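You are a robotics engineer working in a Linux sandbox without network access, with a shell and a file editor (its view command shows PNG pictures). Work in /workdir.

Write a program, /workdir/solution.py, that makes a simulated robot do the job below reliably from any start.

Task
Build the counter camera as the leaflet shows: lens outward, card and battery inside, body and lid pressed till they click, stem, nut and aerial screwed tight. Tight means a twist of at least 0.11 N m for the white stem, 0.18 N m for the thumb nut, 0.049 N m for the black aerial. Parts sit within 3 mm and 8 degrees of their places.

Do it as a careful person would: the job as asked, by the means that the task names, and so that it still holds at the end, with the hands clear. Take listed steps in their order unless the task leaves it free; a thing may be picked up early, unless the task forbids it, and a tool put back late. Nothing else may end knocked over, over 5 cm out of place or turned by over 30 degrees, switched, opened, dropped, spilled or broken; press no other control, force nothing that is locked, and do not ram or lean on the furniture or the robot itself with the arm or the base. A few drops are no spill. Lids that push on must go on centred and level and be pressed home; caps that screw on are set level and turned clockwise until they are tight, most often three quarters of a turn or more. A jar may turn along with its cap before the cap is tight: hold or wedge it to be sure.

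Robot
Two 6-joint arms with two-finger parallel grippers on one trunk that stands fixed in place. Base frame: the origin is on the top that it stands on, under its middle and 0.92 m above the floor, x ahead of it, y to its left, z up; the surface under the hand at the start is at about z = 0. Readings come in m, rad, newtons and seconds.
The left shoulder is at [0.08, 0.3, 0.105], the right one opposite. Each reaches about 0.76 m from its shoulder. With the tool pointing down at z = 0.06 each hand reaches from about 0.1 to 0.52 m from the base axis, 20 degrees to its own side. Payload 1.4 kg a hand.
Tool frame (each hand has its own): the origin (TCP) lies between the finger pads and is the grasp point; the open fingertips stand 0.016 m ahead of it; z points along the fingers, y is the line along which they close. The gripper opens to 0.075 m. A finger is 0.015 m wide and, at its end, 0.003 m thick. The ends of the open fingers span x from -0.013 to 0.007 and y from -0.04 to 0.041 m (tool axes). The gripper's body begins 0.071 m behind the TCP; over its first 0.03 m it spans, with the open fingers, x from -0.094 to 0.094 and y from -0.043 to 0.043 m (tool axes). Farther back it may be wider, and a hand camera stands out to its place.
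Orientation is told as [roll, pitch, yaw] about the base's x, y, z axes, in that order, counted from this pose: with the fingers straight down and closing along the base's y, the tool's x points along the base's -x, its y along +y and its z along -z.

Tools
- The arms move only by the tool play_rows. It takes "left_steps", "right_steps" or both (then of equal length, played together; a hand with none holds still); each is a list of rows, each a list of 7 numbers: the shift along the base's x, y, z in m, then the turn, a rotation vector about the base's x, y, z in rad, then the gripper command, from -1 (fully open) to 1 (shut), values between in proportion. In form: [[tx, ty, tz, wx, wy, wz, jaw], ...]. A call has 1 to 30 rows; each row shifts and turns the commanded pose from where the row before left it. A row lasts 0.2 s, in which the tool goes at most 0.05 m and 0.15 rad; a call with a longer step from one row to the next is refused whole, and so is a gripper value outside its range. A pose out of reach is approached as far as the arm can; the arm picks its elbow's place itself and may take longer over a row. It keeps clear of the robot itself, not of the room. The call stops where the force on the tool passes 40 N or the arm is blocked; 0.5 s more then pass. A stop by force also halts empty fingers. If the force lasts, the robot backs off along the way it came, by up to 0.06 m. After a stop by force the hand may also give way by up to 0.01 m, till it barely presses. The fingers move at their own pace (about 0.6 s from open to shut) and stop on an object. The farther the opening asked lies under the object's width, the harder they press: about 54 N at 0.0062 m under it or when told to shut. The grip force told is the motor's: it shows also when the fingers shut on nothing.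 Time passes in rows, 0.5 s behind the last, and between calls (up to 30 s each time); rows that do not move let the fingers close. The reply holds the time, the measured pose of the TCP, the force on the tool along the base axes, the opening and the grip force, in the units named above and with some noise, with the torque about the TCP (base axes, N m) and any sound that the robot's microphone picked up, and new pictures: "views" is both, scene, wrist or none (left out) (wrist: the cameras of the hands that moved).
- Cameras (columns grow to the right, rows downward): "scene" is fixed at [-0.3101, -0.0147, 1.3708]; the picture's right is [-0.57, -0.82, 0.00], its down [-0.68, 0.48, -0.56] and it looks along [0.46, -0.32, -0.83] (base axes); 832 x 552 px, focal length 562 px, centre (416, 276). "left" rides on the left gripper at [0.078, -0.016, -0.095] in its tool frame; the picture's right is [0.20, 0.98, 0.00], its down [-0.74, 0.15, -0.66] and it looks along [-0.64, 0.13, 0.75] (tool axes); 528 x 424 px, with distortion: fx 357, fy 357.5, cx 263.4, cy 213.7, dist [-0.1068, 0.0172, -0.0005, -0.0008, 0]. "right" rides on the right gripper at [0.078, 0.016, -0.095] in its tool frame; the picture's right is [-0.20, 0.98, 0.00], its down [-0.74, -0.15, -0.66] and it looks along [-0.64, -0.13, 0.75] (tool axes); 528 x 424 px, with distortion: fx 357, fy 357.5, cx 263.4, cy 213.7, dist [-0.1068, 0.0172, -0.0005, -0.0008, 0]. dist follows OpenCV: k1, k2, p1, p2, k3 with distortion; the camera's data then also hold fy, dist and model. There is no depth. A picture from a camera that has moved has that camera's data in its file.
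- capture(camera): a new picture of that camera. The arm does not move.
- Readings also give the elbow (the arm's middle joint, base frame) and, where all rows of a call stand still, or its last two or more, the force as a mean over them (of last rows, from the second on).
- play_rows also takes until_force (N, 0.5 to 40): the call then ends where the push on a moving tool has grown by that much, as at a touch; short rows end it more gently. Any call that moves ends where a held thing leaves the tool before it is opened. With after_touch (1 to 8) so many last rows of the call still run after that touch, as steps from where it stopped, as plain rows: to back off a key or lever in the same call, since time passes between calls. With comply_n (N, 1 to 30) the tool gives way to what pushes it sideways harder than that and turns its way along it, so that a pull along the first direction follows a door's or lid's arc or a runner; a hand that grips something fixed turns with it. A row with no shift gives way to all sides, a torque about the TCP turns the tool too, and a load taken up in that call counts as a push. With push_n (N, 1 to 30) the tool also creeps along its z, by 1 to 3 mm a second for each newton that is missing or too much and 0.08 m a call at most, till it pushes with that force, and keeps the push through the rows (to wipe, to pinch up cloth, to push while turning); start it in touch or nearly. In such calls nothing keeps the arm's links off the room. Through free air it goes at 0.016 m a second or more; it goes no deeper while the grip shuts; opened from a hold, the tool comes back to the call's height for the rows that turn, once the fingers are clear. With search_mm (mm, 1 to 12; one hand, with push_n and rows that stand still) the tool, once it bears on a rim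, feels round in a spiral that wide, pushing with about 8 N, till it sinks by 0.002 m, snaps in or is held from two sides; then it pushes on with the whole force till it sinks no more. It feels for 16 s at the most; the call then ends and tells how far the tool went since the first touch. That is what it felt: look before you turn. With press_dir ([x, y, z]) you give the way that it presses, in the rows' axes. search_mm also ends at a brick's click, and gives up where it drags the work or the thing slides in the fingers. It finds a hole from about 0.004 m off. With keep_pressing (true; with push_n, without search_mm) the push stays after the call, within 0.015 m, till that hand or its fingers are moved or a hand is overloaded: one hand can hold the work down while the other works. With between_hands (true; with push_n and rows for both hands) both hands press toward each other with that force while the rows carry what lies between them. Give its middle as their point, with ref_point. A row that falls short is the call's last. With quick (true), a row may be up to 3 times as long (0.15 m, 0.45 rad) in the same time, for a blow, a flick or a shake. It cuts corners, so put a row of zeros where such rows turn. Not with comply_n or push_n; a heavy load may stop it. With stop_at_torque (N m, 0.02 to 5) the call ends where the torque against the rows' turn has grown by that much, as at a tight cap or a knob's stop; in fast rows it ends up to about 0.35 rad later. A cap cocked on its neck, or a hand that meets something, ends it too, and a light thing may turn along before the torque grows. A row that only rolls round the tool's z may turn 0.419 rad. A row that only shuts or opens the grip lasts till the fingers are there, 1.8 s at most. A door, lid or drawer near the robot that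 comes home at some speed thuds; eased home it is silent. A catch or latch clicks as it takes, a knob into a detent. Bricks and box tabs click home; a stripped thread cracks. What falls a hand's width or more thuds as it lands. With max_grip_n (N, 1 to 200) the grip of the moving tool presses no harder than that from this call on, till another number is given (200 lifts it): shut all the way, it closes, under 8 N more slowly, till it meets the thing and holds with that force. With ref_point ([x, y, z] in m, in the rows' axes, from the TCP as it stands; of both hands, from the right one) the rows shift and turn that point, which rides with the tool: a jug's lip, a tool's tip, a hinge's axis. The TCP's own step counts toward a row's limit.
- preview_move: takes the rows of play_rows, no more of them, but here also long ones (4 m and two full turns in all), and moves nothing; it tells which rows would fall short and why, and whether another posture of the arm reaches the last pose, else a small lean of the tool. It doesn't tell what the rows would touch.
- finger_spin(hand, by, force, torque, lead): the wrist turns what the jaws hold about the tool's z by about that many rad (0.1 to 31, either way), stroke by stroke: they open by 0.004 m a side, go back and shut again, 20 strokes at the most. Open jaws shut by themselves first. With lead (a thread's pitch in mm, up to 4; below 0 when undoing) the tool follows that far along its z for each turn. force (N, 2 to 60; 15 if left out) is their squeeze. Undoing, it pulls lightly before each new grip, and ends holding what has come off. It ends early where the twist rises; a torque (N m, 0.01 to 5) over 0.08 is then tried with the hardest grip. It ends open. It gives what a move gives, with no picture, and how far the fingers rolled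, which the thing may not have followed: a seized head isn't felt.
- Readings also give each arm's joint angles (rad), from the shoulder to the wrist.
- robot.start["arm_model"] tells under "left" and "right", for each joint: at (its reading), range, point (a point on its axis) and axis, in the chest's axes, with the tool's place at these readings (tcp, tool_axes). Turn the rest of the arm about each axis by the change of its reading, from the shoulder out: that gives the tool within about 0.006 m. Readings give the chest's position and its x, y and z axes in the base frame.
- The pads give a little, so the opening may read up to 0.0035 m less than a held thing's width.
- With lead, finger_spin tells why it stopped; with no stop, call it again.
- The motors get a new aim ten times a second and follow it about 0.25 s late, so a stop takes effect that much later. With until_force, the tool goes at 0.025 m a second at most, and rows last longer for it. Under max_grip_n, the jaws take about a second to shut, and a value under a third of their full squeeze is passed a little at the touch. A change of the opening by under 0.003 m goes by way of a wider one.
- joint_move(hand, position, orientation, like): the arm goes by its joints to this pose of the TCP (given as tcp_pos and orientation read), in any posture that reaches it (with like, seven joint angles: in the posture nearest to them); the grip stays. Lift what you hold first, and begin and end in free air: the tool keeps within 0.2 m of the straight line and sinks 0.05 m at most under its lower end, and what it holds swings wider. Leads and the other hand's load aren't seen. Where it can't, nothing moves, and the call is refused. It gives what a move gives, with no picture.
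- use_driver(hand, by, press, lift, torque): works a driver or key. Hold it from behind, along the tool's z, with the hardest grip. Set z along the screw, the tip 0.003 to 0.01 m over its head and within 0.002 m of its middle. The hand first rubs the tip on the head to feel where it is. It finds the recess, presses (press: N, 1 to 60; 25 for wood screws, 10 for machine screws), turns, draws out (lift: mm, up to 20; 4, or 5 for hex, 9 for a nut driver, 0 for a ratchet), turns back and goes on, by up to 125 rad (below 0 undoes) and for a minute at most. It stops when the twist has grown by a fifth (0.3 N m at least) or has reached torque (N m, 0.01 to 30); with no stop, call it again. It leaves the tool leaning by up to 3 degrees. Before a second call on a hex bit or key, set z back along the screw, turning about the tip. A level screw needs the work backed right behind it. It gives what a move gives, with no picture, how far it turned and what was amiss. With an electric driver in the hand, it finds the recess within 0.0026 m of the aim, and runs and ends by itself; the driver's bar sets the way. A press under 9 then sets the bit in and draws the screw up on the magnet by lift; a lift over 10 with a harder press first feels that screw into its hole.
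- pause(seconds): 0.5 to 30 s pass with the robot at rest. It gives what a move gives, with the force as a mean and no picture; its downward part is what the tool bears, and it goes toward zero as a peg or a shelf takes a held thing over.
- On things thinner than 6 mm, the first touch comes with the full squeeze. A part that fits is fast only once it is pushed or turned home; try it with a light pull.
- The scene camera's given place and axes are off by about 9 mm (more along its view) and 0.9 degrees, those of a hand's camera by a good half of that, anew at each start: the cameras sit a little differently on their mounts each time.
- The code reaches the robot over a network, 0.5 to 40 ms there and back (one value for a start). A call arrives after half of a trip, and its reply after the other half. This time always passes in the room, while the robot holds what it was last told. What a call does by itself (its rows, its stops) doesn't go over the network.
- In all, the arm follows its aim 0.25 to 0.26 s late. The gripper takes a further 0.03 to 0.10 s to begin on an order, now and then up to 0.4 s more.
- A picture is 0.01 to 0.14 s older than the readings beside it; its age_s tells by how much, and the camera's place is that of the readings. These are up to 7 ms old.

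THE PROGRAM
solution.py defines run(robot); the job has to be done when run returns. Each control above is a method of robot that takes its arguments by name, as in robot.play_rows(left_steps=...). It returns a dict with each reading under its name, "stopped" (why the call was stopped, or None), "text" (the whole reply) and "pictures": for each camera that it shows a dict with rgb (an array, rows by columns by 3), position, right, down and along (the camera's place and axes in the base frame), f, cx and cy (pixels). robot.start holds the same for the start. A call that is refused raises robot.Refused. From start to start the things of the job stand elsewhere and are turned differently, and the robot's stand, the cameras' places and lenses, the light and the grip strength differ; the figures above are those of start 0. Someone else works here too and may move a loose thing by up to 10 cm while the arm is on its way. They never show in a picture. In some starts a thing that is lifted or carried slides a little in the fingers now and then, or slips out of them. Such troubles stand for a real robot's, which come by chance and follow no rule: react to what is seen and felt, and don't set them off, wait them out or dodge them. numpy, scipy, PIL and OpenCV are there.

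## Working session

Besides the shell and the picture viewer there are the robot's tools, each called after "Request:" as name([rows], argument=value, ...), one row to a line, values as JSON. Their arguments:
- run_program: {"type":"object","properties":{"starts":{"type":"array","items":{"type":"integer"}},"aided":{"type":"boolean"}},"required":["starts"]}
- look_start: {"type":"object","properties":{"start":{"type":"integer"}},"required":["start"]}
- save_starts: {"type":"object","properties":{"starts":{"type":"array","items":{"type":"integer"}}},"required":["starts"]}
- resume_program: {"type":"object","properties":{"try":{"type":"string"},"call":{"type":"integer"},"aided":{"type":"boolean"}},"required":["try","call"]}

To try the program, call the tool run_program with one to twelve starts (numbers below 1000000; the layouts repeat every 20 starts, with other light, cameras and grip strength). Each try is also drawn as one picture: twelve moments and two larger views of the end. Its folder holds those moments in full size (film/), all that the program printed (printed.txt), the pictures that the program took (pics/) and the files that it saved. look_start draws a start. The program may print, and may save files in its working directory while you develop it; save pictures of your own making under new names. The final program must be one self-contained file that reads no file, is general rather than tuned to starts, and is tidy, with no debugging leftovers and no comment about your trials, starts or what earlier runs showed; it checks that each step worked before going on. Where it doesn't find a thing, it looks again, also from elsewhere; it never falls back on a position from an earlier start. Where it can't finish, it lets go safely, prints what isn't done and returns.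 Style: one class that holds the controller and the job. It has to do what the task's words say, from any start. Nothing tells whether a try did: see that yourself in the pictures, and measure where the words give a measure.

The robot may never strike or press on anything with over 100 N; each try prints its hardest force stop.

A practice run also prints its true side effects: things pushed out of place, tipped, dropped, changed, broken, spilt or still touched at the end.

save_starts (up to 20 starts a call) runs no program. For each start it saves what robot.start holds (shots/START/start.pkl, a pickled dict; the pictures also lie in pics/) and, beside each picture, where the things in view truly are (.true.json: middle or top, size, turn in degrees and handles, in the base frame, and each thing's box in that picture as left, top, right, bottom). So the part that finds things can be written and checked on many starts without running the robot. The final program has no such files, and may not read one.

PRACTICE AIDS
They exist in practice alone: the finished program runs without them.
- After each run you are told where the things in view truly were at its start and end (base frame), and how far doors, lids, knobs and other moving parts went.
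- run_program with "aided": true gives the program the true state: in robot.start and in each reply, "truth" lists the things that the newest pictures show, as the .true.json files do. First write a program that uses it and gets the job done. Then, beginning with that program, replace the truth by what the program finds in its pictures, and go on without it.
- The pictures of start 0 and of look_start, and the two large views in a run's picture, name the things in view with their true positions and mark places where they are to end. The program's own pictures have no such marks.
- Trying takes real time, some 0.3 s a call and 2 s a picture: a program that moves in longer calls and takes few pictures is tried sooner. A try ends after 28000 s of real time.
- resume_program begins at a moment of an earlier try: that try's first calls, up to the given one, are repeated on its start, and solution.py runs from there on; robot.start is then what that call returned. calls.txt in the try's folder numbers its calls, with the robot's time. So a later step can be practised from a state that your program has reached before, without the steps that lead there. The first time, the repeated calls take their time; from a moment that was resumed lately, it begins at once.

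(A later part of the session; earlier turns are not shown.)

```bash
cd /workdir; cat src/b_find.py src/d_plan.py
```

```text
    # ------------------------------------------------------------ finding

    def is_lost(self, name):
        return self.trust.get(self.root(name), 1) <= 0

    def distrust(self, name, complaint):
        """Breaks off a step, and sees to it that a thing is looked for again before the next try."""
        name = self.root(name)
        self.trust[name] = min(self.trust[name], 1)
        if name in SEATS and name in self.known:
            middle = place(self.where(name), SHAPES[name].middle[None])[0]
            self.doubted[name].append(middle)
            if self.is_phantom(name, middle):
                self.forget(name)
        raise RuntimeError(complaint)

    def is_phantom(self, name, middles):
        """At which places a thing has time and again not been met, so that something there only looks like it."""
        return (norm(middles[..., None, :] - np.reshape(self.doubted[name], (-1, 3)), axis=-1) < 40 * MM).sum(-1) > 2

    def forget(self, name):
        self.known.remove(name)
        self.trust[name] = 0

    def balance(self, hand, pic, screens):
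        """Tells a picture's tints against those of the bare counter."""
        bare = self.unhidden(pic, place(inv(self.where((hand, 'camera'))), COUNTER), screens)
        samples = self.arms[hand].counter_tints
        if len(bare) > 25:
            samples.append(np.median(sample(pic.tints, project(pic, bare)), axis=0))
        pic.tints -= np.median(samples[-1 if len(bare) > 80 else -5:] or pic.tints.reshape(-1, 3), axis=0)

    def unhidden(self, pic, points, screens, name=None):
        points, screen = points[in_view(pic, points)], self.screen_for(name, screens)
        return points[~behind_solids(points, screen.planes).any(1) & ~behind_balls(points, screen.balls)]

    def colour_check(self, name, pic, frame, screens):
        """What share of a thing would show at a pose in camera axes, and how much of that has its colour."""
        points = self.unhidden(pic, place(frame, SHAPES[name].inner), screens, name)
        match = likeness(name, sample(pic.tints, project(pic, points))).mean() if len(points) else 0
        return len(points) / len(SHAPES[name].inner), match

    def review(self, hand, pic, fits, screens):
        """Raises the trust in the places of things that a picture bears out, and lowers it for those it belies."""
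        for name in self.known:
            if self.parent[name] is not None or name == 'leaflet':
                continue
            needed = .55 if self.trust[name] >= 2 else RECOGNISED
            if any(fits[rider].good and fits[rider].quality > needed for rider in self.riders(name) if rider in fits):
                self.trust[name] = min(max(self.trust[name], 0) + 1, 4)
            elif name in fits:
                shown, match = self.colour_check(name, pic, self.relation(name, (hand, 'camera'))[0], screens)
                if shown > .4 and (self.trust[name] < 2 or fits[name].quality < .45):
                    self.trust[name] -= 4 if match < .12 else 1

    def settled(self, name):
        """The things whose places stand firm while this one is searched for."""
        return [other for other in self.known if other not in (name, RIVALS.get(name)) and not self.is_lost(other)]

    def explained(self, name, hand, pic):
        """The pixels that show the fingers or a settled thing."""
        back = inv(self.where((hand, 'camera')))
        mask = silhouette(pic, self.form(hand), back @ self.where(hand))
        mask[int(.87 * len(mask)):] = True
        for other in self.settled(name):
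            covered = silhouette(pic, SHAPES[other], back @ self.where(other))
            mask[covered] |= likeness(other, pic.tints[covered]) > .3
        return mask

    def may_stand(self, name, frames):
        """Which poses of a thing lie on a free part of the counter."""
        middles = place(frames, SHAPES[name].middle[None])[..., 0, :]
        free = (np.abs(middles[..., 1]) < .55) & (middles[..., 0] > .03) & (middles[..., 0] < .6)
        free &= ~self.is_phantom(name, middles)
        for other in self.settled(name):
            if other != 'board' and (name, other) != ('card', 'block'):
                free &= distances(SHAPES[other], self.where(other), middles) > 0
        return free

    def evidence(self, name, pic, explained):
        """For each pixel, how much it speaks for a thing: a patch of its colour, not much larger than it is."""
        match = likeness(name, pic.tints) * ~explained
        size = int(SHAPES[name].radius * pic.focal[0] / (150 * MM))
        match = cv2.morphologyEx(match, cv2.MORPH_CLOSE, np.ones((min(size // 5 + 1, 31),) * 2))
        around = cv2.blur(match, (2 * size, 2 * size), borderType=cv2.BORDER_CONSTANT) * (size < 200)
        return np.where(explained, np.maximum(match - .3, 0), match - .3 - .8 * around)

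    def guesses(self, name, hand, pic):
        """A few poses on the counter at which a thing would cover a patch of its own colour."""
        form, camera, draw = SHAPES[name], self.where((hand, 'camera')), self.random
        evidence = self.evidence(name, pic, self.explained(name, hand, pic))
        pixels = np.argwhere(evidence > .1)[:, ::-1]
        if len(pixels) < 30:
            return []

        def score(frames):
            points = place(inv(camera) @ frames, form.inner).reshape(-1, len(form.inner), 3)
            values = sample(evidence, project(pic, points))[..., 0] * in_view(pic, points)
            return np.where(self.may_stand(name, frames), values.mean(1).reshape(frames.shape[:-2]), -1)

        count = 4000
        frames = yawed(draw.uniform(0, 2 * np.pi, count)) @ draw.choice(self.rests(name), count)
        anchors = place(frames, draw.choice(form.inner, (count, 1)))[:, 0]
        sight = rays(pic, draw.choice(pixels, count)) @ camera[:3, :3].T
        lengths = (anchors[:, 2] - camera[2, 3]) / np.minimum(sight[:, 2], -1e-6)
        frames[:, :3, 3] += camera[:3, 3] + sight * lengths[:, None] - anchors
        frames = frames[(lengths > .08) & (lengths < .45) & self.may_stand(name, frames)][:1500]
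        if not len(frames):
            return []
        frames, seeds = frames[np.argsort(-score(frames))], []
        while len(frames) and len(seeds) < 8:
            seeds.append(frames[0])
            middles = place(frames, form.middle[None])[:, 0]
            frames = frames[norm(middles - middles[0], axis=1) > .6 * form.girth]
        seeds = np.array(seeds)
        for scale in form.girth * np.array([.2, .15, .1, .06, .04, .02]):
            dx, dy, dz = draw.normal(size=(3, len(seeds), 40, 1)) * scale * (np.arange(40) > 0)[:, None]
            middles = place(seeds, form.middle[None])
            trials = pose(middles + dx * X + dy * Y, 1.5 * dz / form.radius * Z) @ pose(-middles) @ seeds[:, None]
            seeds = trials[np.arange(len(seeds)), score(trials).argmax(1)]
        scores, kept = score(seeds), []
        for k in np.argsort(-scores):
            if scores[k] > .04 and all(norm(gap(seeds[k], other)[:3]) > .4 * form.girth for other in kept):
                kept.append(seeds[k])
        return kept[:3]

    def rests(self, name):
        return [np.eye(4)]

    def suppose(self, name, hand, pic, screens, guess):
        """Fits a thing to a picture in each of the turns in which it looks like a guess; returns the credible fits."""
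        form, back = SHAPES[name], inv(self.where((hand, 'camera')))
        middle, fits = place(guess, form.middle[None])[0], []
        around = middle * (1, 1, 0) + yawed(spaced(0, 2 * np.pi, 24))[:, :3, 0] * (.7 * form.girth + 6 * MM)
        blue = likeness('board', sample(pic.tints, project(pic, place(back, around)))).mean()
        deviation = np.r_[(2 + 40 * form.radius,) * 2, .3, 2, 2, 150 * (name not in ROUND)]
        if name in SEATS and name != 'body' and blue > .1:
            eye = inv(back)[:3, 3]
            guess = pose((eye - middle) * (8 * MM - min(guess[2, 3], 8 * MM)) / (eye - middle)[2]) @ guess
            middle, deviation[2:5] = place(guess, form.middle[None])[0], (4, *[150 if middle[2] < 15 * MM else 20] * 2)
        for turn in np.linspace(0, 2 * np.pi, LOOK_ALIKES.get(name, 1), endpoint=False):
            frame = pose(middle, turn * Z) @ pose(-middle) @ guess
            about = inv(frame) @ pose(middle)
            fit = self.fit(name, hand, pic, screens, guess=Record(frame=frame, spread=noise(deviation, about)))
            if fit is not None:
                fit.shown, match = self.colour_check(name, pic, fit.frame, screens)
                fit.merit = fit.quality - 5 / fit.count - .005 * fit.surprise
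                fit.supposed, fit.deviation, fit.about = frame, np.r_[40, 40, deviation[2:] * (1, 1, 1, 2)], about
                if match > .25 and fit.good:
                    fits.append(fit)
        return fits

    def poll_leaflet(self, hand, pic):
        """Lets a picture's white pixels vote on the place of the leaflet, of which a picture never shows all."""
        white = cv2.morphologyEx(likeness('leaflet', pic.tints), cv2.MORPH_CLOSE, np.ones((21, 21)))[::14, ::14]
        voting = ~self.explained('leaflet', hand, pic)[::14, ::14]
        cameras = (inv(LEAFLET_PLACES @ SHEET) @ self.where((hand, 'camera'))).astype(np.float32)
        sight = cameras[:, :3, :3] @ rays(pic, 14 * np.argwhere(voting)[:, ::-1]).T.astype(np.float32)
        lengths = -cameras[:, 2, 3:] / np.minimum(sight[:, 2], -1e-6)
        across, up = (np.abs(cameras[:, k, 3:] + lengths * sight[:, k]) for k in (0, 1))
        self.votes += ((lengths > 0) & (across < 210 * MM) & (up < 148.5 * MM)) @ (white[voting] - .3)
        if np.ptp(LEAFLET_PLACES[self.votes > self.votes.max() - 8, :2, 3], axis=0).max() < 32 * MM:
            self.believe('leaflet', None, LEAFLET_PLACES[self.votes.argmax()], (12, 12, .3, 2, 2, 50))
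            self.trust['leaflet'] = 4

    def adopt(self, name, hand, fit):
        """Takes a fit to show where a thing stands; a round foot is taken to have kept its turn."""
        turn = heading(inv(fit.supposed) @ self.where(name)) if name == 'foot' else 0
        self.believe(name, None, fit.supposed, fit.deviation, fit.about)
        self.absorb(name, hand, fit)
        self.turn_frame(name, turn)
        self.trust[name] = 1

    def search_bearing(self, hand, pic):
        """Searches a picture for the way in which the arm points from the stem, with all that it carries."""
        name, before, merits = 'body' if 'body' in self.mounted else 'arm', self.value['arm'], {0: RECOGNISED - .05}
        swing = (0, 0, 0, 0, 0, 130)
        for turn in np.arange(1, 24) * 15 * DEG:
            self.value['arm'] = yawed(turn) @ before
            fit = self.fit(name, hand, pic, self.screens(hand), self.doubts('arm', swing, BOSS))
            if fit is not None and fit.good:
                merits[turn] = fit.quality - 5 / fit.count - .005 * fit.surprise
        turn = max(merits, key=merits.get)
        self.value['arm'] = yawed(turn) @ before
        if turn:
            self.loosen('arm', swing, BOSS)
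            self.study(hand, pic)

    def gives_way(self, old, new, fits, merit):
        """Whether a new fit ousts what was believed at its place; a lid fits a piece of the arm, but not the reverse."""
        rival = RECOGNISED if (old, new) == ('lid', 'arm') else fits[old].quality if old in fits else np.inf
        return self.parent[old] is None and (self.is_lost(old) or merit > rival)

    def search(self, hand, pic, fits):
        """Searches a picture for the things whose places are not known, or whose turn it does not bear out."""
        swinging = [fits[name] for name in self.riders('arm') if name in fits and name in self.mounted]
        if swinging and not any(fit.good for fit in swinging) and not self.is_lost('foot'):
            self.search_bearing(hand, pic)
        if 'leaflet' not in self.known:
            self.poll_leaflet(hand, pic)
        for name in list(COLOURS)[1:]:
            askew = name in LOOK_ALIKES and name in fits and fits[name].quality < .8 and fits[name].count > 50
            if self.parent[name] is not None or not (self.is_lost(name) or askew):
                continue
            planes, balls = self.screens(hand)
            screens = {key: planes[key] for key in self.settled(name) + list(SIDE)}, balls
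            guesses = self.guesses(name, hand, pic) if self.is_lost(name) else [self.where(name)]
            found = [fit for guess in guesses for fit in self.suppose(name, hand, pic, screens, guess)]
            best = max(found, key=lambda fit: fit.merit, default=None)
            if best is None or best.merit < RECOGNISED - .05 or best.shown < LEAST_SHOWN.get(name, .75):
                continue
            points = place(self.where((hand, 'camera')) @ best.frame, SHAPES[name].inner)
            ousted = [other for other in (name, RIVALS.get(name))
                      if other in self.known and distances(SHAPES[other], self.where(other), points).min() < 0]
            if all(self.gives_way(other, name, fits, best.merit) for other in ousted):
                for other in ousted:
                    self.forget(other)
                self.adopt(name, hand, best)

    # ------------------------------------------------------------ planning

    def ease(self, hand, tools, widths, things, load=np.zeros((0, 3))):
        """How well each column of tool poses suits a hand with its jaws so wide; below 0: not at all."""
        q, margins = self.joints_for(hand, tools)
        ease = np.minimum(margins.min(0) - .05, .25) / .25
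        ease[~self.is_sound(hand, q).all(0)] = -1
        widths = np.broadcast_to(widths, ease.shape)
        for width in np.unique(widths):
            chosen = np.flatnonzero((ease > 0) & (widths == width))
            if len(chosen):
                tips, arm = self.room(hand, q[:, chosen], min(width, OPEN), load, things)
                free = np.minimum((tips + 2 * MM) / (4 * MM), arm / (12 * MM)).reshape(len(tools), -1).min(0)
                ease[chosen] = np.minimum(ease[chosen], free - .4)
        return ease

    def pick_ease(self, hand, name, frame, things):
        """How well each grip suits a part that lies at a pose."""
        ways = grips(name)
        tools = lifted(np.array([0, HOVER, max(HOVER + SAG, clearing(name))]))[:, None] @ frame @ ways.tools
        return self.ease(hand, tools, ways.widths + 2 * GAPE, things)

    def seat_ease(self, hand, name, frame, things):
        """How well each grip suits for taking a part down to its seat, in the best of its turns."""
        ways, seat = grips(name), SEATS[name]
        rises = np.array([seat.drop * MM, max(seat.hover * MM, seat.drop * MM + clearing(name))])
        ease = self.ease(hand, frame @ lifted(rises)[:, None] @ ways.tools, ways.widths + GAPE, things)
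        alike = np.abs(wrapped(ways.yaws[:, None] - ways.yaws, seat.period * DEG)) < 1e-3
        alike &= (ways.pitches[:, None] == ways.pitches) & ~ways.spare[:, None] & ~ways.spare
        return np.where(alike, ease, -1).max(1)

    def stroke_plan(self, name):
        """The hand and the tool poses, in clockwise order, for the longest stroke around a part on its seat."""
        ways, things, plans = grips(name), self.surroundings(without=[name]), []
        over = clearing(name)
        tools = pose(self.seat(name)[:3, 3]) @ lifted(np.array([0, 5 * MM, over]))[:, None] @ ways.tools
        for hand in SIDE:
            ease, access = (self.ease(hand, poses, ways.widths + 2 * GAPE, things) for poses in (tools[:2], tools[2:]))
            for pitch in np.unique(ways.pitches):
                ring = np.tile(np.flatnonzero(ways.pitches == pitch)[::-1], 2)
                for first, length in itertools.product(range(len(ALL_ROUND)), range(3, 11)):
                    run = ring[first:first + length]
                    if ease[run].min() > .2 and access[run].max() > 0:
                        worth = np.log(length) + .3 * ease[run].min() + .1 * ease[run].mean() - awkwardness(pitch)
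                        plans.append(Record(hand=hand, tools=ways.tools[run], over=over, door=access[run].argmax(),
                                            worth=worth))
        require(plans, f'no hand has room to turn the {name}')
        return max(plans, key=lambda plan: plan.worth)

    def bearing_worth(self, bearing, lying):
        """How well the rest of the job goes with the arm pointing that way; lying tells how the parts can be taken."""
        frames = {'foot': pose(self.where('foot')[:3, 3], bearing * Z)}
        stand, worth = self.surroundings(without=SEATS), 0
        for name, seat in SEATS.items():
            frames[name] = frames[seat.on] @ pose(np.multiply(seat.at, MM))
            if name in lying:
                later = list(SEATS)[list(SEATS).index(name) + 1:]
                things = stand + [(SHAPES[other], self.where(other)) for other in later]
                seated = np.array([self.seat_ease(hand, name, frames[name], things) for hand in SIDE])
                direct, relayed = (np.where(ease > 0, ease - grips(name).costs, -4).max()
                                   for ease in (np.minimum(seated, lying[name]), seated))
                aside = norm(self.where(name)[:2, 3] - frames['arm'][:2, 3] + .03 * frames['arm'][:2, 1])
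                worth += max(direct, relayed - (4 if name == 'card' else .7)) - (name != 'arm') * max(0, 3 - aside / .033)
            stand = stand + [(SHAPES[name], frames[name])]
        return worth

    def choose_bearing(self):
        """Turns the frame of the round stem, and with it all later seats, the way that suits best with room to spare."""
        lying = {name: [self.pick_ease(hand, name, self.where(name), self.surroundings(without=[name])) for hand in SIDE]
                 for name in SEATS if name not in ('stem', 'nut')}
        bearings = np.arange(24) * 15 * DEG
        worth = np.array([self.bearing_worth(bearing, lying) for bearing in bearings])
        worth = sum(weight * np.roll(worth, shift) for shift, weight in ((-1, .4), (0, 1), (1, .8), (2, .3)))
        self.turn_frame('stem', bearings[worth.argmax()] - heading(self.where('stem')))

    def turn_frame(self, name, angle):
        """Takes the frame of a symmetric thing to be turned about its axis."""
        self.value[name] = self.value[name] @ yawed(angle)

    def transfer_plan(self, name):
        """The hand and grip to take a part with, and a place to set it down on the way if it needs one."""
        things, costs = self.surroundings(without=[name]), grips(name).costs
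        lying = np.array([self.pick_ease(hand, name, self.where(name), things) for hand in SIDE])
        seated = np.array([self.seat_ease(hand, name, self.seat(name), things) for hand in SIDE])

        def best(first, second):
            ease = np.minimum(first, second)
            worth = np.where(ease > 0, ease - costs, -9)
            side, choice = np.unravel_index(worth.argmax(), worth.shape)
            return Record(hand=list(SIDE)[side], choice=choice, worth=worth.max(), relay=None)

        plans = [best(lying, seated)]
        if plans[0].worth < .1 and name != 'card':
            for spot in self.free_spots(name, things):
                relay = np.array([self.pick_ease(hand, name, spot, things) for hand in SIDE])
                plan = best(lying, relay)
                plan.relay, plan.worth = spot, min(plan.worth, best(relay, seated).worth) - .7
                plans.append(plan)
        plan = max(plans, key=lambda plan: plan.worth)
        if plan.worth < -5:
            self.distrust(name, f'no hand gets the {name} to its seat')
        return plan

    def easiest(self, tools, widths, things, costs):
        """The hand and the index of the tool pose that is easiest to come down to from above."""
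        tools = lifted(np.array([0, HOVER, 2.5 * HOVER]))[:, None] @ tools
        ease = np.array([self.ease(hand, tools, widths, things) for hand in SIDE])
        require(ease.max() > 0, 'no hand has room to get there')
        way = np.array([norm(gap(self.where(hand), tools[0])[:, 3:], axis=1) for hand in SIDE])
        side, choice = np.unravel_index(np.where(ease > 0, ease - costs - .05 * way, -9).argmax(), ease.shape)
        return list(SIDE)[side], choice

    def free_spots(self, name, things, count=40):
        """Poses on the bare counter, in reach of the arms, where a part has room around it."""
        spots = np.c_[self.random.uniform((.17, -.17), (.45, .35), (600, 2)), np.zeros(600)]
        columns = spots[:, None] + np.outer([5, 40, 100, 150], MM * Z)
        free = np.min([distances(form, frame, columns).min(1) for form, frame in things], axis=0)
        spots = spots[np.argsort(-np.minimum(free - SHAPES[name].radius, 40 * MM), kind='stable')[:count]]
        return pose(spots, np.outer(self.random.uniform(0, 2 * np.pi, count), Z))

    def seat(self, name):
        """The pose of a part that sits in its place."""
        return self.where(SEATS[name].on) @ pose(np.multiply(SEATS[name].at, MM))
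```

```bash
cd /workdir; cat src/c_motion.py
```

```text
    def look(self, *hands, searching=False):
        """Corrects the belief by a picture from each hand; tells for the things in sight whether they are borne out."""
        seen = {}
        for hand in hands:
            pic = self.snap(hand)
            fits = self.study(hand, pic)
            seen.update({name: fit.good for name, fit in fits.items()
                         if (fit.good or fit.count > 30) and not seen.get(name)})
            if searching:
                self.search(hand, pic, fits)
        return seen

    def snap(self, hand):
        return picture(self.call('capture', camera=hand)['pictures'][hand])

    # ------------------------------------------------------------ room

    def riders(self, name):
        """A thing and all that is mounted on it."""
        return [name] + [rider for other in self.known if self.parent[other] == name for rider in self.riders(other)]

    def load(self, hand):
        """Points on all that a hand carries, in its tool frame."""
        return np.vstack([np.zeros((0, 3))] + [place(self.relation(name, hand)[0], SHAPES[name].skin)
                                               for name in self.riders(hand)[1:]])

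    def surroundings(self, hand=None, without=()):
        """Shapes and poses of all that stands on the counter, less what the hand carries."""
        skipped = (self.riders(hand) if hand else []) + list(without)
        return [(SHAPES[name], self.where(name)) for name in self.known if name not in skipped] + self.zones

    def room(self, hand, q, width=None, load=None, things=None):
        """The least clearance at each posture, for the fingers with their load and for the arm."""
        arm = self.arms[hand]
        tool, balls = self.posture(hand, np.reshape(q, (-1, 6)))
        skin = np.vstack([fingers(round(width or arm.width, 3)).skin, self.load(hand) if load is None else load])
        points = np.concatenate([balls, place(tool, skin)], 1)
        free = points[..., 2].copy()
        for form, frame in self.surroundings(hand) if things is None else things:
            free = np.minimum(free, distances(form, frame, points))
        count = len(arm.radii)
        gripper = slice(count - len(GRIPPER), count)
        upper_arm = norm(balls[:, gripper, None] - balls[:, None, :3], axis=-1) - arm.radii[:3] + 10 * MM
        free[:, gripper] = np.minimum(free[:, gripper], upper_arm.min(-1))
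        return free[:, count:].min(1), (free[:, :count] - arm.radii).min(1)

    def is_sound(self, hand, q):
        """Which postures keep the wrist from locking, and lie well off those that the robot has refused."""
        away = norm(q[..., None, :] - self.arms[hand].refused, axis=-1)
        return (np.abs(q[..., 4] - np.pi / 2) < 1.22) & (away > .3).all(-1)

    def cover(self, hand, q, width=None):
        """Balls that cover an arm with its fingers and load at each posture."""
        arm = self.arms[hand]
        tool, balls = self.posture(hand, np.reshape(q, (-1, 6)))
        skin = np.vstack([fingers(round(width or arm.width, 3)).skin[::9], self.load(hand)[::12]])
        return np.concatenate([balls, place(tool, skin)], 1), np.r_[arm.radii, np.full(len(skin), 8 * MM)]

    def apart(self, hand, q, width=None):
        """The clearance at each posture from the other arm and from the postures that it has claimed."""
        mate = self.arms[OTHER[hand]]
        points, radii = self.cover(hand, q, width)
        free = np.full(len(points), np.inf)
        others, sizes = self.cover(OTHER[hand], np.vstack([mate.q, mate.claim]))
        for centres in others:
            gaps = cdist(points.reshape(-1, 3), centres) - sizes
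            free = np.minimum(free, (gaps.min(1).reshape(len(points), -1) - radii).min(1))
        return free - 8 * MM

    def claim(self, hand, postures):
        """Keeps the other arm out of the postures in which a hand is about to work."""
        arm, mate = self.arms[hand], OTHER[hand]
        self.arms[mate].claim, arm.claim = np.zeros((2, 0, 6))
        if self.apart(hand, postures, OPEN).min() < 30 * MM:
            self.park(mate)
        arm.claim = np.reshape(postures, (-1, 6))

    def between(self, start, end, step=.05):
        count = int(np.abs(end - start).max() / step) + 1
        return start + np.outer(np.arange(1, count + 1) / count, end - start)

    def route(self, hand, goal):
        """Postures to pass on a free way to the goal, high over the counter; None if there is none."""
        arm, things = self.arms[hand], self.surroundings(hand)
        ends, load = np.array([arm.q, goal]), self.load(hand)
        load = np.vstack([load, load[::2] - SAG * self.where(hand)[2, :3]])

        def free(q):
            return np.min([*self.room(hand, q, arm.width, load, things), self.apart(hand, q)], axis=0)

        places, slack = self.posture(hand, ends)[0][:, :3, 3], free(ends) - 1.5 * MM

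        def passable(q):
            tool = self.posture(hand, q)[0]
            away = norm(tool[:, None, :3, 3] - places, axis=2)
            needed = np.minimum((slack + .15 * away).min(1), 16 * MM)
            aside = norm(tool[:, None, :2, 3] - places[:, :2], axis=2)
            high = np.minimum((places[:, 2] + .8 * aside - 10 * MM).min(1), .12)
            return (free(q) > needed) & (tool[:, 2, 3] > high)

        def clear(start, end):
            stretch = (end - start) * min(1, .15 / np.abs(end - start).max().clip(MM))
            legs = (start, end, .05), (start, start + stretch, .015), (end - stretch, end, .015)
            return all(passable(self.between(*leg)).all() for leg in legs)

        if clear(*ends):
            return [goal]
        raised = self.posture(hand, ends)[0][:, None] + lifted(np.linspace(.02, .12, 4)) - np.eye(4)
        above = self.joints_for(hand, raised, ends[:, None])[0].reshape(-1, 6)
        mixes = ends[0] + self.random.random((300, 1)) * (ends[1] - ends[0])
        scatter = self.random.normal(size=(300, 6)) * (.3, .35, .35, .4, .4, .5) * np.linspace(.3, 1.5, 300)[:, None]
        stops = np.vstack([above, mixes + scatter - (0, .15, .1, .1, 0, 0), REST])
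        stops = stops.clip(arm.limits[0] + .08, arm.limits[1] - .08)
        stops = stops[passable(stops)]
        nodes = np.vstack([ends, stops])
        lengths = norm((nodes[:, None] - nodes) * (1.5, 1.5, 1.2, .8, .6, .4), axis=2) + .1
        checked = set()
        for _ in range(250):
            before = shortest_path(lengths, indices=0, return_predecessors=True)[1]
            way = [1]
            while way[-1] > 0:
                way.append(before[way[-1]])
            if way[-1] < 0:
                break
            blocked = next((leg for leg in zip(way, way[1:])
                            if leg not in checked and not (clear(*nodes[list(leg)]) and not checked.add(leg))), None)
            if blocked is None:
                return list(nodes[way[-2::-1]])
            lengths[blocked] = lengths[blocked[::-1]] = np.inf
        return None

    # ------------------------------------------------------------ moving

    def call(self, tool, **arguments):
        reply = getattr(self.robot, tool)(**arguments)
        if 'left_tcp_pos' in reply:
            self.take_readings(reply)
            self.listen(reply['text'])
        return reply

    def listen(self, text):
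        """Counts the latches that are heard to take and to let go; that of the lid is the stronger one."""
        for sound in re.findall('snap|pop', ' '.join(re.findall('heard: (.*)', text))):
            count = self.latches + (1 if sound == 'snap' else -1)
            self.latches = max(min(count, self.latches_due()), int('lid' in self.done))

    def latches_due(self):
        return sum(self.parent[name] is not None for name in LATCHES)

    def rows(self, hand, postures):
        """Rows that take the commanded pose through the postures, and the pose where they end."""
        arm = self.arms[hand]
        poses = np.concatenate([[arm.aim], self.chain(hand, np.array(postures) + arm.trim).tool])
        turns = rotvec(poses[1:] @ inv(poses[:-1]))
        shifts = np.diff(poses[:, :3, 3], axis=0)
        parts = np.ceil(np.maximum(norm(shifts, axis=1) / .049, norm(turns, axis=1) / .148)).clip(1).astype(int)
        rows = np.c_[shifts / parts[:, None], turns / parts[:, None], np.full(len(parts), 1 - 2 * arm.jaw / OPEN)]
        return np.repeat(rows, parts, axis=0), poses[-1]

    def play(self, hand, postures, **options):
        """Moves through the postures; tells whether the arm got to the end."""
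        arm = self.arms[hand]
        rows, arm.aim = self.rows(hand, postures)
        for first in range(0, len(rows), 30):
            reply = self.call('play_rows', **{hand + '_steps': rows[first:first + 30].tolist()}, **options)
            if re.search('commanded pose|out of reach', reply['text']):
                arm.aim, arm.trim, arm.tied = self.read_pose(hand), np.zeros(6), False
                if 'out of reach' in reply['text']:
                    arm.refused = np.vstack([arm.refused, postures[-1]])
                if arm.holds and 'left the tool' in reply['text']:
                    self.lose(hand)
                return False
        return True

    def commanded(self, hand):
        arm = self.arms[hand]
        return self.ideal_joints(hand, arm.aim, arm.q)[0] - arm.trim

    def travel(self, hand, goal, jaw=None):
        """Takes the arm to a posture by a free way; the other arm makes room if need be, unless it is at work."""
        arm = self.arms[hand]
        way = self.route(hand, goal)
        if way is None and not len(self.arms[OTHER[hand]].claim) and self.park(OTHER[hand]):
            way = self.route(hand, goal)
        if way is None:
            return False
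        arm.trim = np.zeros(6)
        postures, start = [], self.commanded(hand)
        for end in way:
            fine = np.vstack([start, self.between(start, end, .02)])
            tools = self.chain(hand, fine).tool
            steps = np.abs(gap(tools[:-1], tools[1:]))
            pace = np.maximum(norm(steps[:, :3], axis=1) / .04, norm(steps[:, 3:], axis=1) / .135).max() * len(steps)
            count = int(pace) + 2
            postures += list(start + np.outer(np.r_[(np.arange(1, count) - .4) / (count - .8), 1], end - start))
            start = end
        if not self.play(hand, postures + [goal]):
            return False
        if not arm.tied:
            self.tie(hand)
        return bool(arm.holds) or jaw in (None, arm.jaw) or self.set_jaw(hand, jaw)

    def tie(self, hand):
        """Makes the commanded pose, which a stop leaves a little uncertain, a known one again."""
        arm = self.arms[hand]
        turn = Rotation.from_matrix((arm.aim @ FINGERS_DOWN)[:3, :3]).as_euler('xyz')
        with contextlib.suppress(self.robot.Refused):
            self.call('joint_move', hand=hand, position=arm.aim[:3, 3].tolist(), orientation=turn.tolist(),
                      like=self.reply[hand + '_joint angles'])
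            arm.tied = True

    def park(self, hand):
        """Takes an arm out of the way; tells whether it had to move for that."""
        arm = self.arms[hand]
        arm.claim = np.zeros((0, 6))
        if norm(arm.q - REST) < .1 or self.route(hand, REST) is None:
            return False
        return self.travel(hand, REST)

    def line(self, hand, target, step=10 * MM, **options):
        """Moves the tool straight to a true pose, or as far as it reaches; tells whether it got there."""
        start = self.commanded(hand)
        begin = self.posture(hand, start)[0]
        way = gap(begin, target)
        count = int(max(norm(way[:3]) / step, norm(way[3:]) / .1)) + 1
        shares = np.arange(1, count + 1)[:, None] / count
        postures, margins = self.joints_for(hand, begin @ pose(shares * way[:3], shares * way[3:]), start)
        reached, (low, high) = np.cumprod(margins > -.5) > 0, self.arms[hand].limits
        return reached[0] and self.play(hand, postures[reached].clip(low + .02, high - .02), **options) and reached[-1]

    def settle(self, hand, target, point=PAD, tolerance=.8 * MM, tries=5):
        """Nudges the command till the readings put a point of the tool where the target has it."""
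        arm = self.arms[hand]
        goal = self.joints_for(hand, target, arm.q)[0]
        for _ in range(tries):
            miss = place(self.where(hand), point[None]) - place(target, point[None])
            if norm(miss * (1, 1, .5)) < tolerance and norm(gap(self.where(hand), target)[3:]) < .02:
                return True
            arm.trim = (self.commanded(hand) + arm.trim - goal + .9 * (goal - arm.q)).clip(-.02, .02)
            self.play(hand, [goal])
        arm.tied &= np.abs(arm.trim).max() < .02
        return False

    def bear(self, hand, posture, force, point=PAD):
        """Leans the soft arm from a posture so that a point of the tool bears straight down with that force."""
        now = self.chain(hand, posture)
        levers = np.cross(now.axes, place(now.tool, point[None])[0] - now.points)[:, 2]
        self.arms[hand].trim = np.zeros(6)
        self.play(hand, self.between(self.commanded(hand), posture - force * levers / STIFFNESS, .012))

    def ascend(self, hand, height):
        """Raises the tool straight up, and makes up for what it falls short."""
        target = lifted(height) @ self.where(hand)
        self.line(hand, target)
        short = target[2, 3] - self.where(hand)[2, 3]
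        if short > 4 * MM:
            self.line(hand, lifted(short) @ target)

    def set_jaw(self, hand, width, **options):
        self.arms[hand].jaw = min(width, OPEN)
        return self.play(hand, [self.commanded(hand)], **options)

    def wake(self):
        """Raises both hands from where they start and takes them aside."""
        for hand in SIDE:
            self.line(hand, lifted(28 * MM) @ self.where(hand))
            self.play(hand, list(self.between(self.commanded(hand), REST, .06)))
            self.tie(hand)

    # ------------------------------------------------------------ viewpoints

    def viewpoints(self, hand, point, distance, elevation, rows=(70, 150), count=900):
        """Postures with room around them from which a hand's camera sees a point."""
        draw = self.random.uniform
        up, about = draw(*elevation, count) * DEG, draw(-np.pi, np.pi, count)
        sight = np.c_[np.cos(up) * np.cos(about), np.cos(up) * np.sin(about), -np.sin(up)]
        ray = rays(self.lens, np.c_[draw(230, 300, count), draw(*rows, count)])
        axis = np.cross(ray, sight)
        aimed = pose(turn=unit(axis) * np.arctan2(norm(axis, axis=1), (ray * sight).sum(1))[:, None])
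        cameras = pose(point - sight * draw(*distance, (count, 1)), sight * draw(-np.pi, np.pi, (count, 1))) @ aimed
        tools = cameras @ inv(self.value[hand, 'camera'])
        q, margins = self.joints_for(hand, tools)
        kept = np.flatnonzero((margins > .08) & self.is_sound(hand, q) & (tools[:, 2, 3] > .1))
        if len(kept):
            kept = kept[np.min([*self.room(hand, q[kept], OPEN), self.apart(hand, q[kept], OPEN)], axis=0) > 22 * MM]
        return q[kept], cameras[kept]

    def view(self, hand, name, crossed):
        """Goes to where a camera best sees a part at its seat, across the present line of sight of a hand's camera."""
        arm, seat = self.arms[hand], SEATS[name]
        point = place(self.seat(name), np.array([[*GRIPS[name].at[:2], seat.entry]]) * MM)[0]
        blind = unit((self.where((crossed, 'camera'))[:3, 3] - point) * (1, 1, .2))
        postures, cameras = self.viewpoints(hand, point, (.13, .33), (8, 65), (40, 190), 4000)
        screens, back = self.screens(hand), self.where((hand, 'camera'))
        about = adjoint(inv(self.where(name)) @ pose(point))
        sight = cameras[:, :3, 3] - point
        crossing = norm(np.cross(unit(sight), blind), axis=1)
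        order = np.argsort(norm(sight, axis=1) / .1 - 2 * crossing + .3 * norm(postures - arm.q, axis=1))[:30]
        worth = []
        for q, camera in zip(postures[order], cameras[order]):
            change = inv(camera) @ back
            planes = {key: p if key == hand else moved_planes(p, change, 0) for key, p in screens[0].items()}
            moved = planes, np.c_[place(change, screens[1][:, :3]), screens[1][:, 3]]
            blur = np.zeros((6, 6))
            for thing in (name, seat.on):
                seen = outline(self.lens, SHAPES[thing], inv(camera) @ self.where(thing), self.screen_for(thing, moved))
                rows = seen.rows[seen.rim] @ adjoint(inv(self.where(thing)) @ self.where(name)) @ about
                blur += inv(rows.T @ rows + np.diag(1 / np.square([4e-3] * 3 + [.05] * 3)))
            own = blind @ self.where(name)[:3, :3]
            worth.append(-np.log(own @ blur[:3, :3] @ own + .1 * blur[:3, :3].trace()) - .15 * norm(q - arm.q))
        return any(self.travel(hand, postures[order[k]], OPEN) for k in np.argsort(worth)[::-1][:3])

    def glance(self, interest):
        """Looks from where a free hand sees most of the counter's cells of interest; returns the cells seen."""
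        options = []
        for hand, arm in self.arms.items():
            points = self.random.choice(COUNTER, 1500, p=interest / interest.sum())
            mate = self.arms[OTHER[hand]]
            balls = self.posture(OTHER[hand], mate.q)[1]
            for q, camera in list(zip(*self.viewpoints(hand, points, (.24, .36), (45, 85), count=len(points))))[:60]:
                cells = place(inv(camera), COUNTER)
                seen = (np.abs(project(self.lens, cells) - (264, 125)) < (215, 85)).all(1) & (norm(cells, axis=1) < .4)
                seen[seen] = ~behind_balls(cells[seen], np.c_[place(inv(camera), balls), mate.radii])
                way = norm(q - arm.q)
                if way > .2:
                    options.append((interest @ seen / (2 + way) * (.2 if arm.holds else 1), hand, q, seen))
        for _, hand, q, seen in sorted(options, key=lambda option: -option[0])[:4]:
            if self.travel(hand, q, OPEN):
                self.look(hand, searching=True)
                return seen
        for hand in SIDE:
            self.park(hand)
        return np.zeros(len(COUNTER), bool)

    def find(self, *names):
        """Looks around, first near their last places, till two pictures agree on where each of these things is."""
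        unseen = np.ones(len(COUNTER))
        for count in range(30 + 4 * len(names)):
            missing = [name for name in names if self.trust[self.root(name)] < 2]
            if not missing:
                return
            for name in missing * (count == 24):
                self.doubted[name] = []
            interest = unseen * (1 if any(map(self.is_lost, missing)) else 1e-3)
            for name in set(missing) & set(self.known):
                away = distances(SHAPES[name], self.where(name), COUNTER)
                near = away < away.min() + 15 * MM
                interest += 8 * unseen * (away < .11) if self.is_lost(name) else 40 * near / near.sum() * unseen ** .3
            for arm in self.arms.values():
                arm.claim = np.zeros((0, 6))
            unseen[self.glance(interest)] *= .25
        raise RuntimeError('found no ' + ' and no '.join(missing))

    def survey(self):
        """Finds all things of the job, keeping high over the counter till their places are known."""
        with contextlib.suppress(RuntimeError):
            self.find(*SHAPES)
        self.find('leaflet', 'foot', *SEATS)
        edge = min(place(self.where(name), SHAPES[name].corners)[:, 1].min() for name in SEATS) - 30 * MM
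        self.zones = [(zone, np.eye(4)) for zone in KEEP_OUT] + [(GOODS, pose(min(edge, -.28) * Y))]
```

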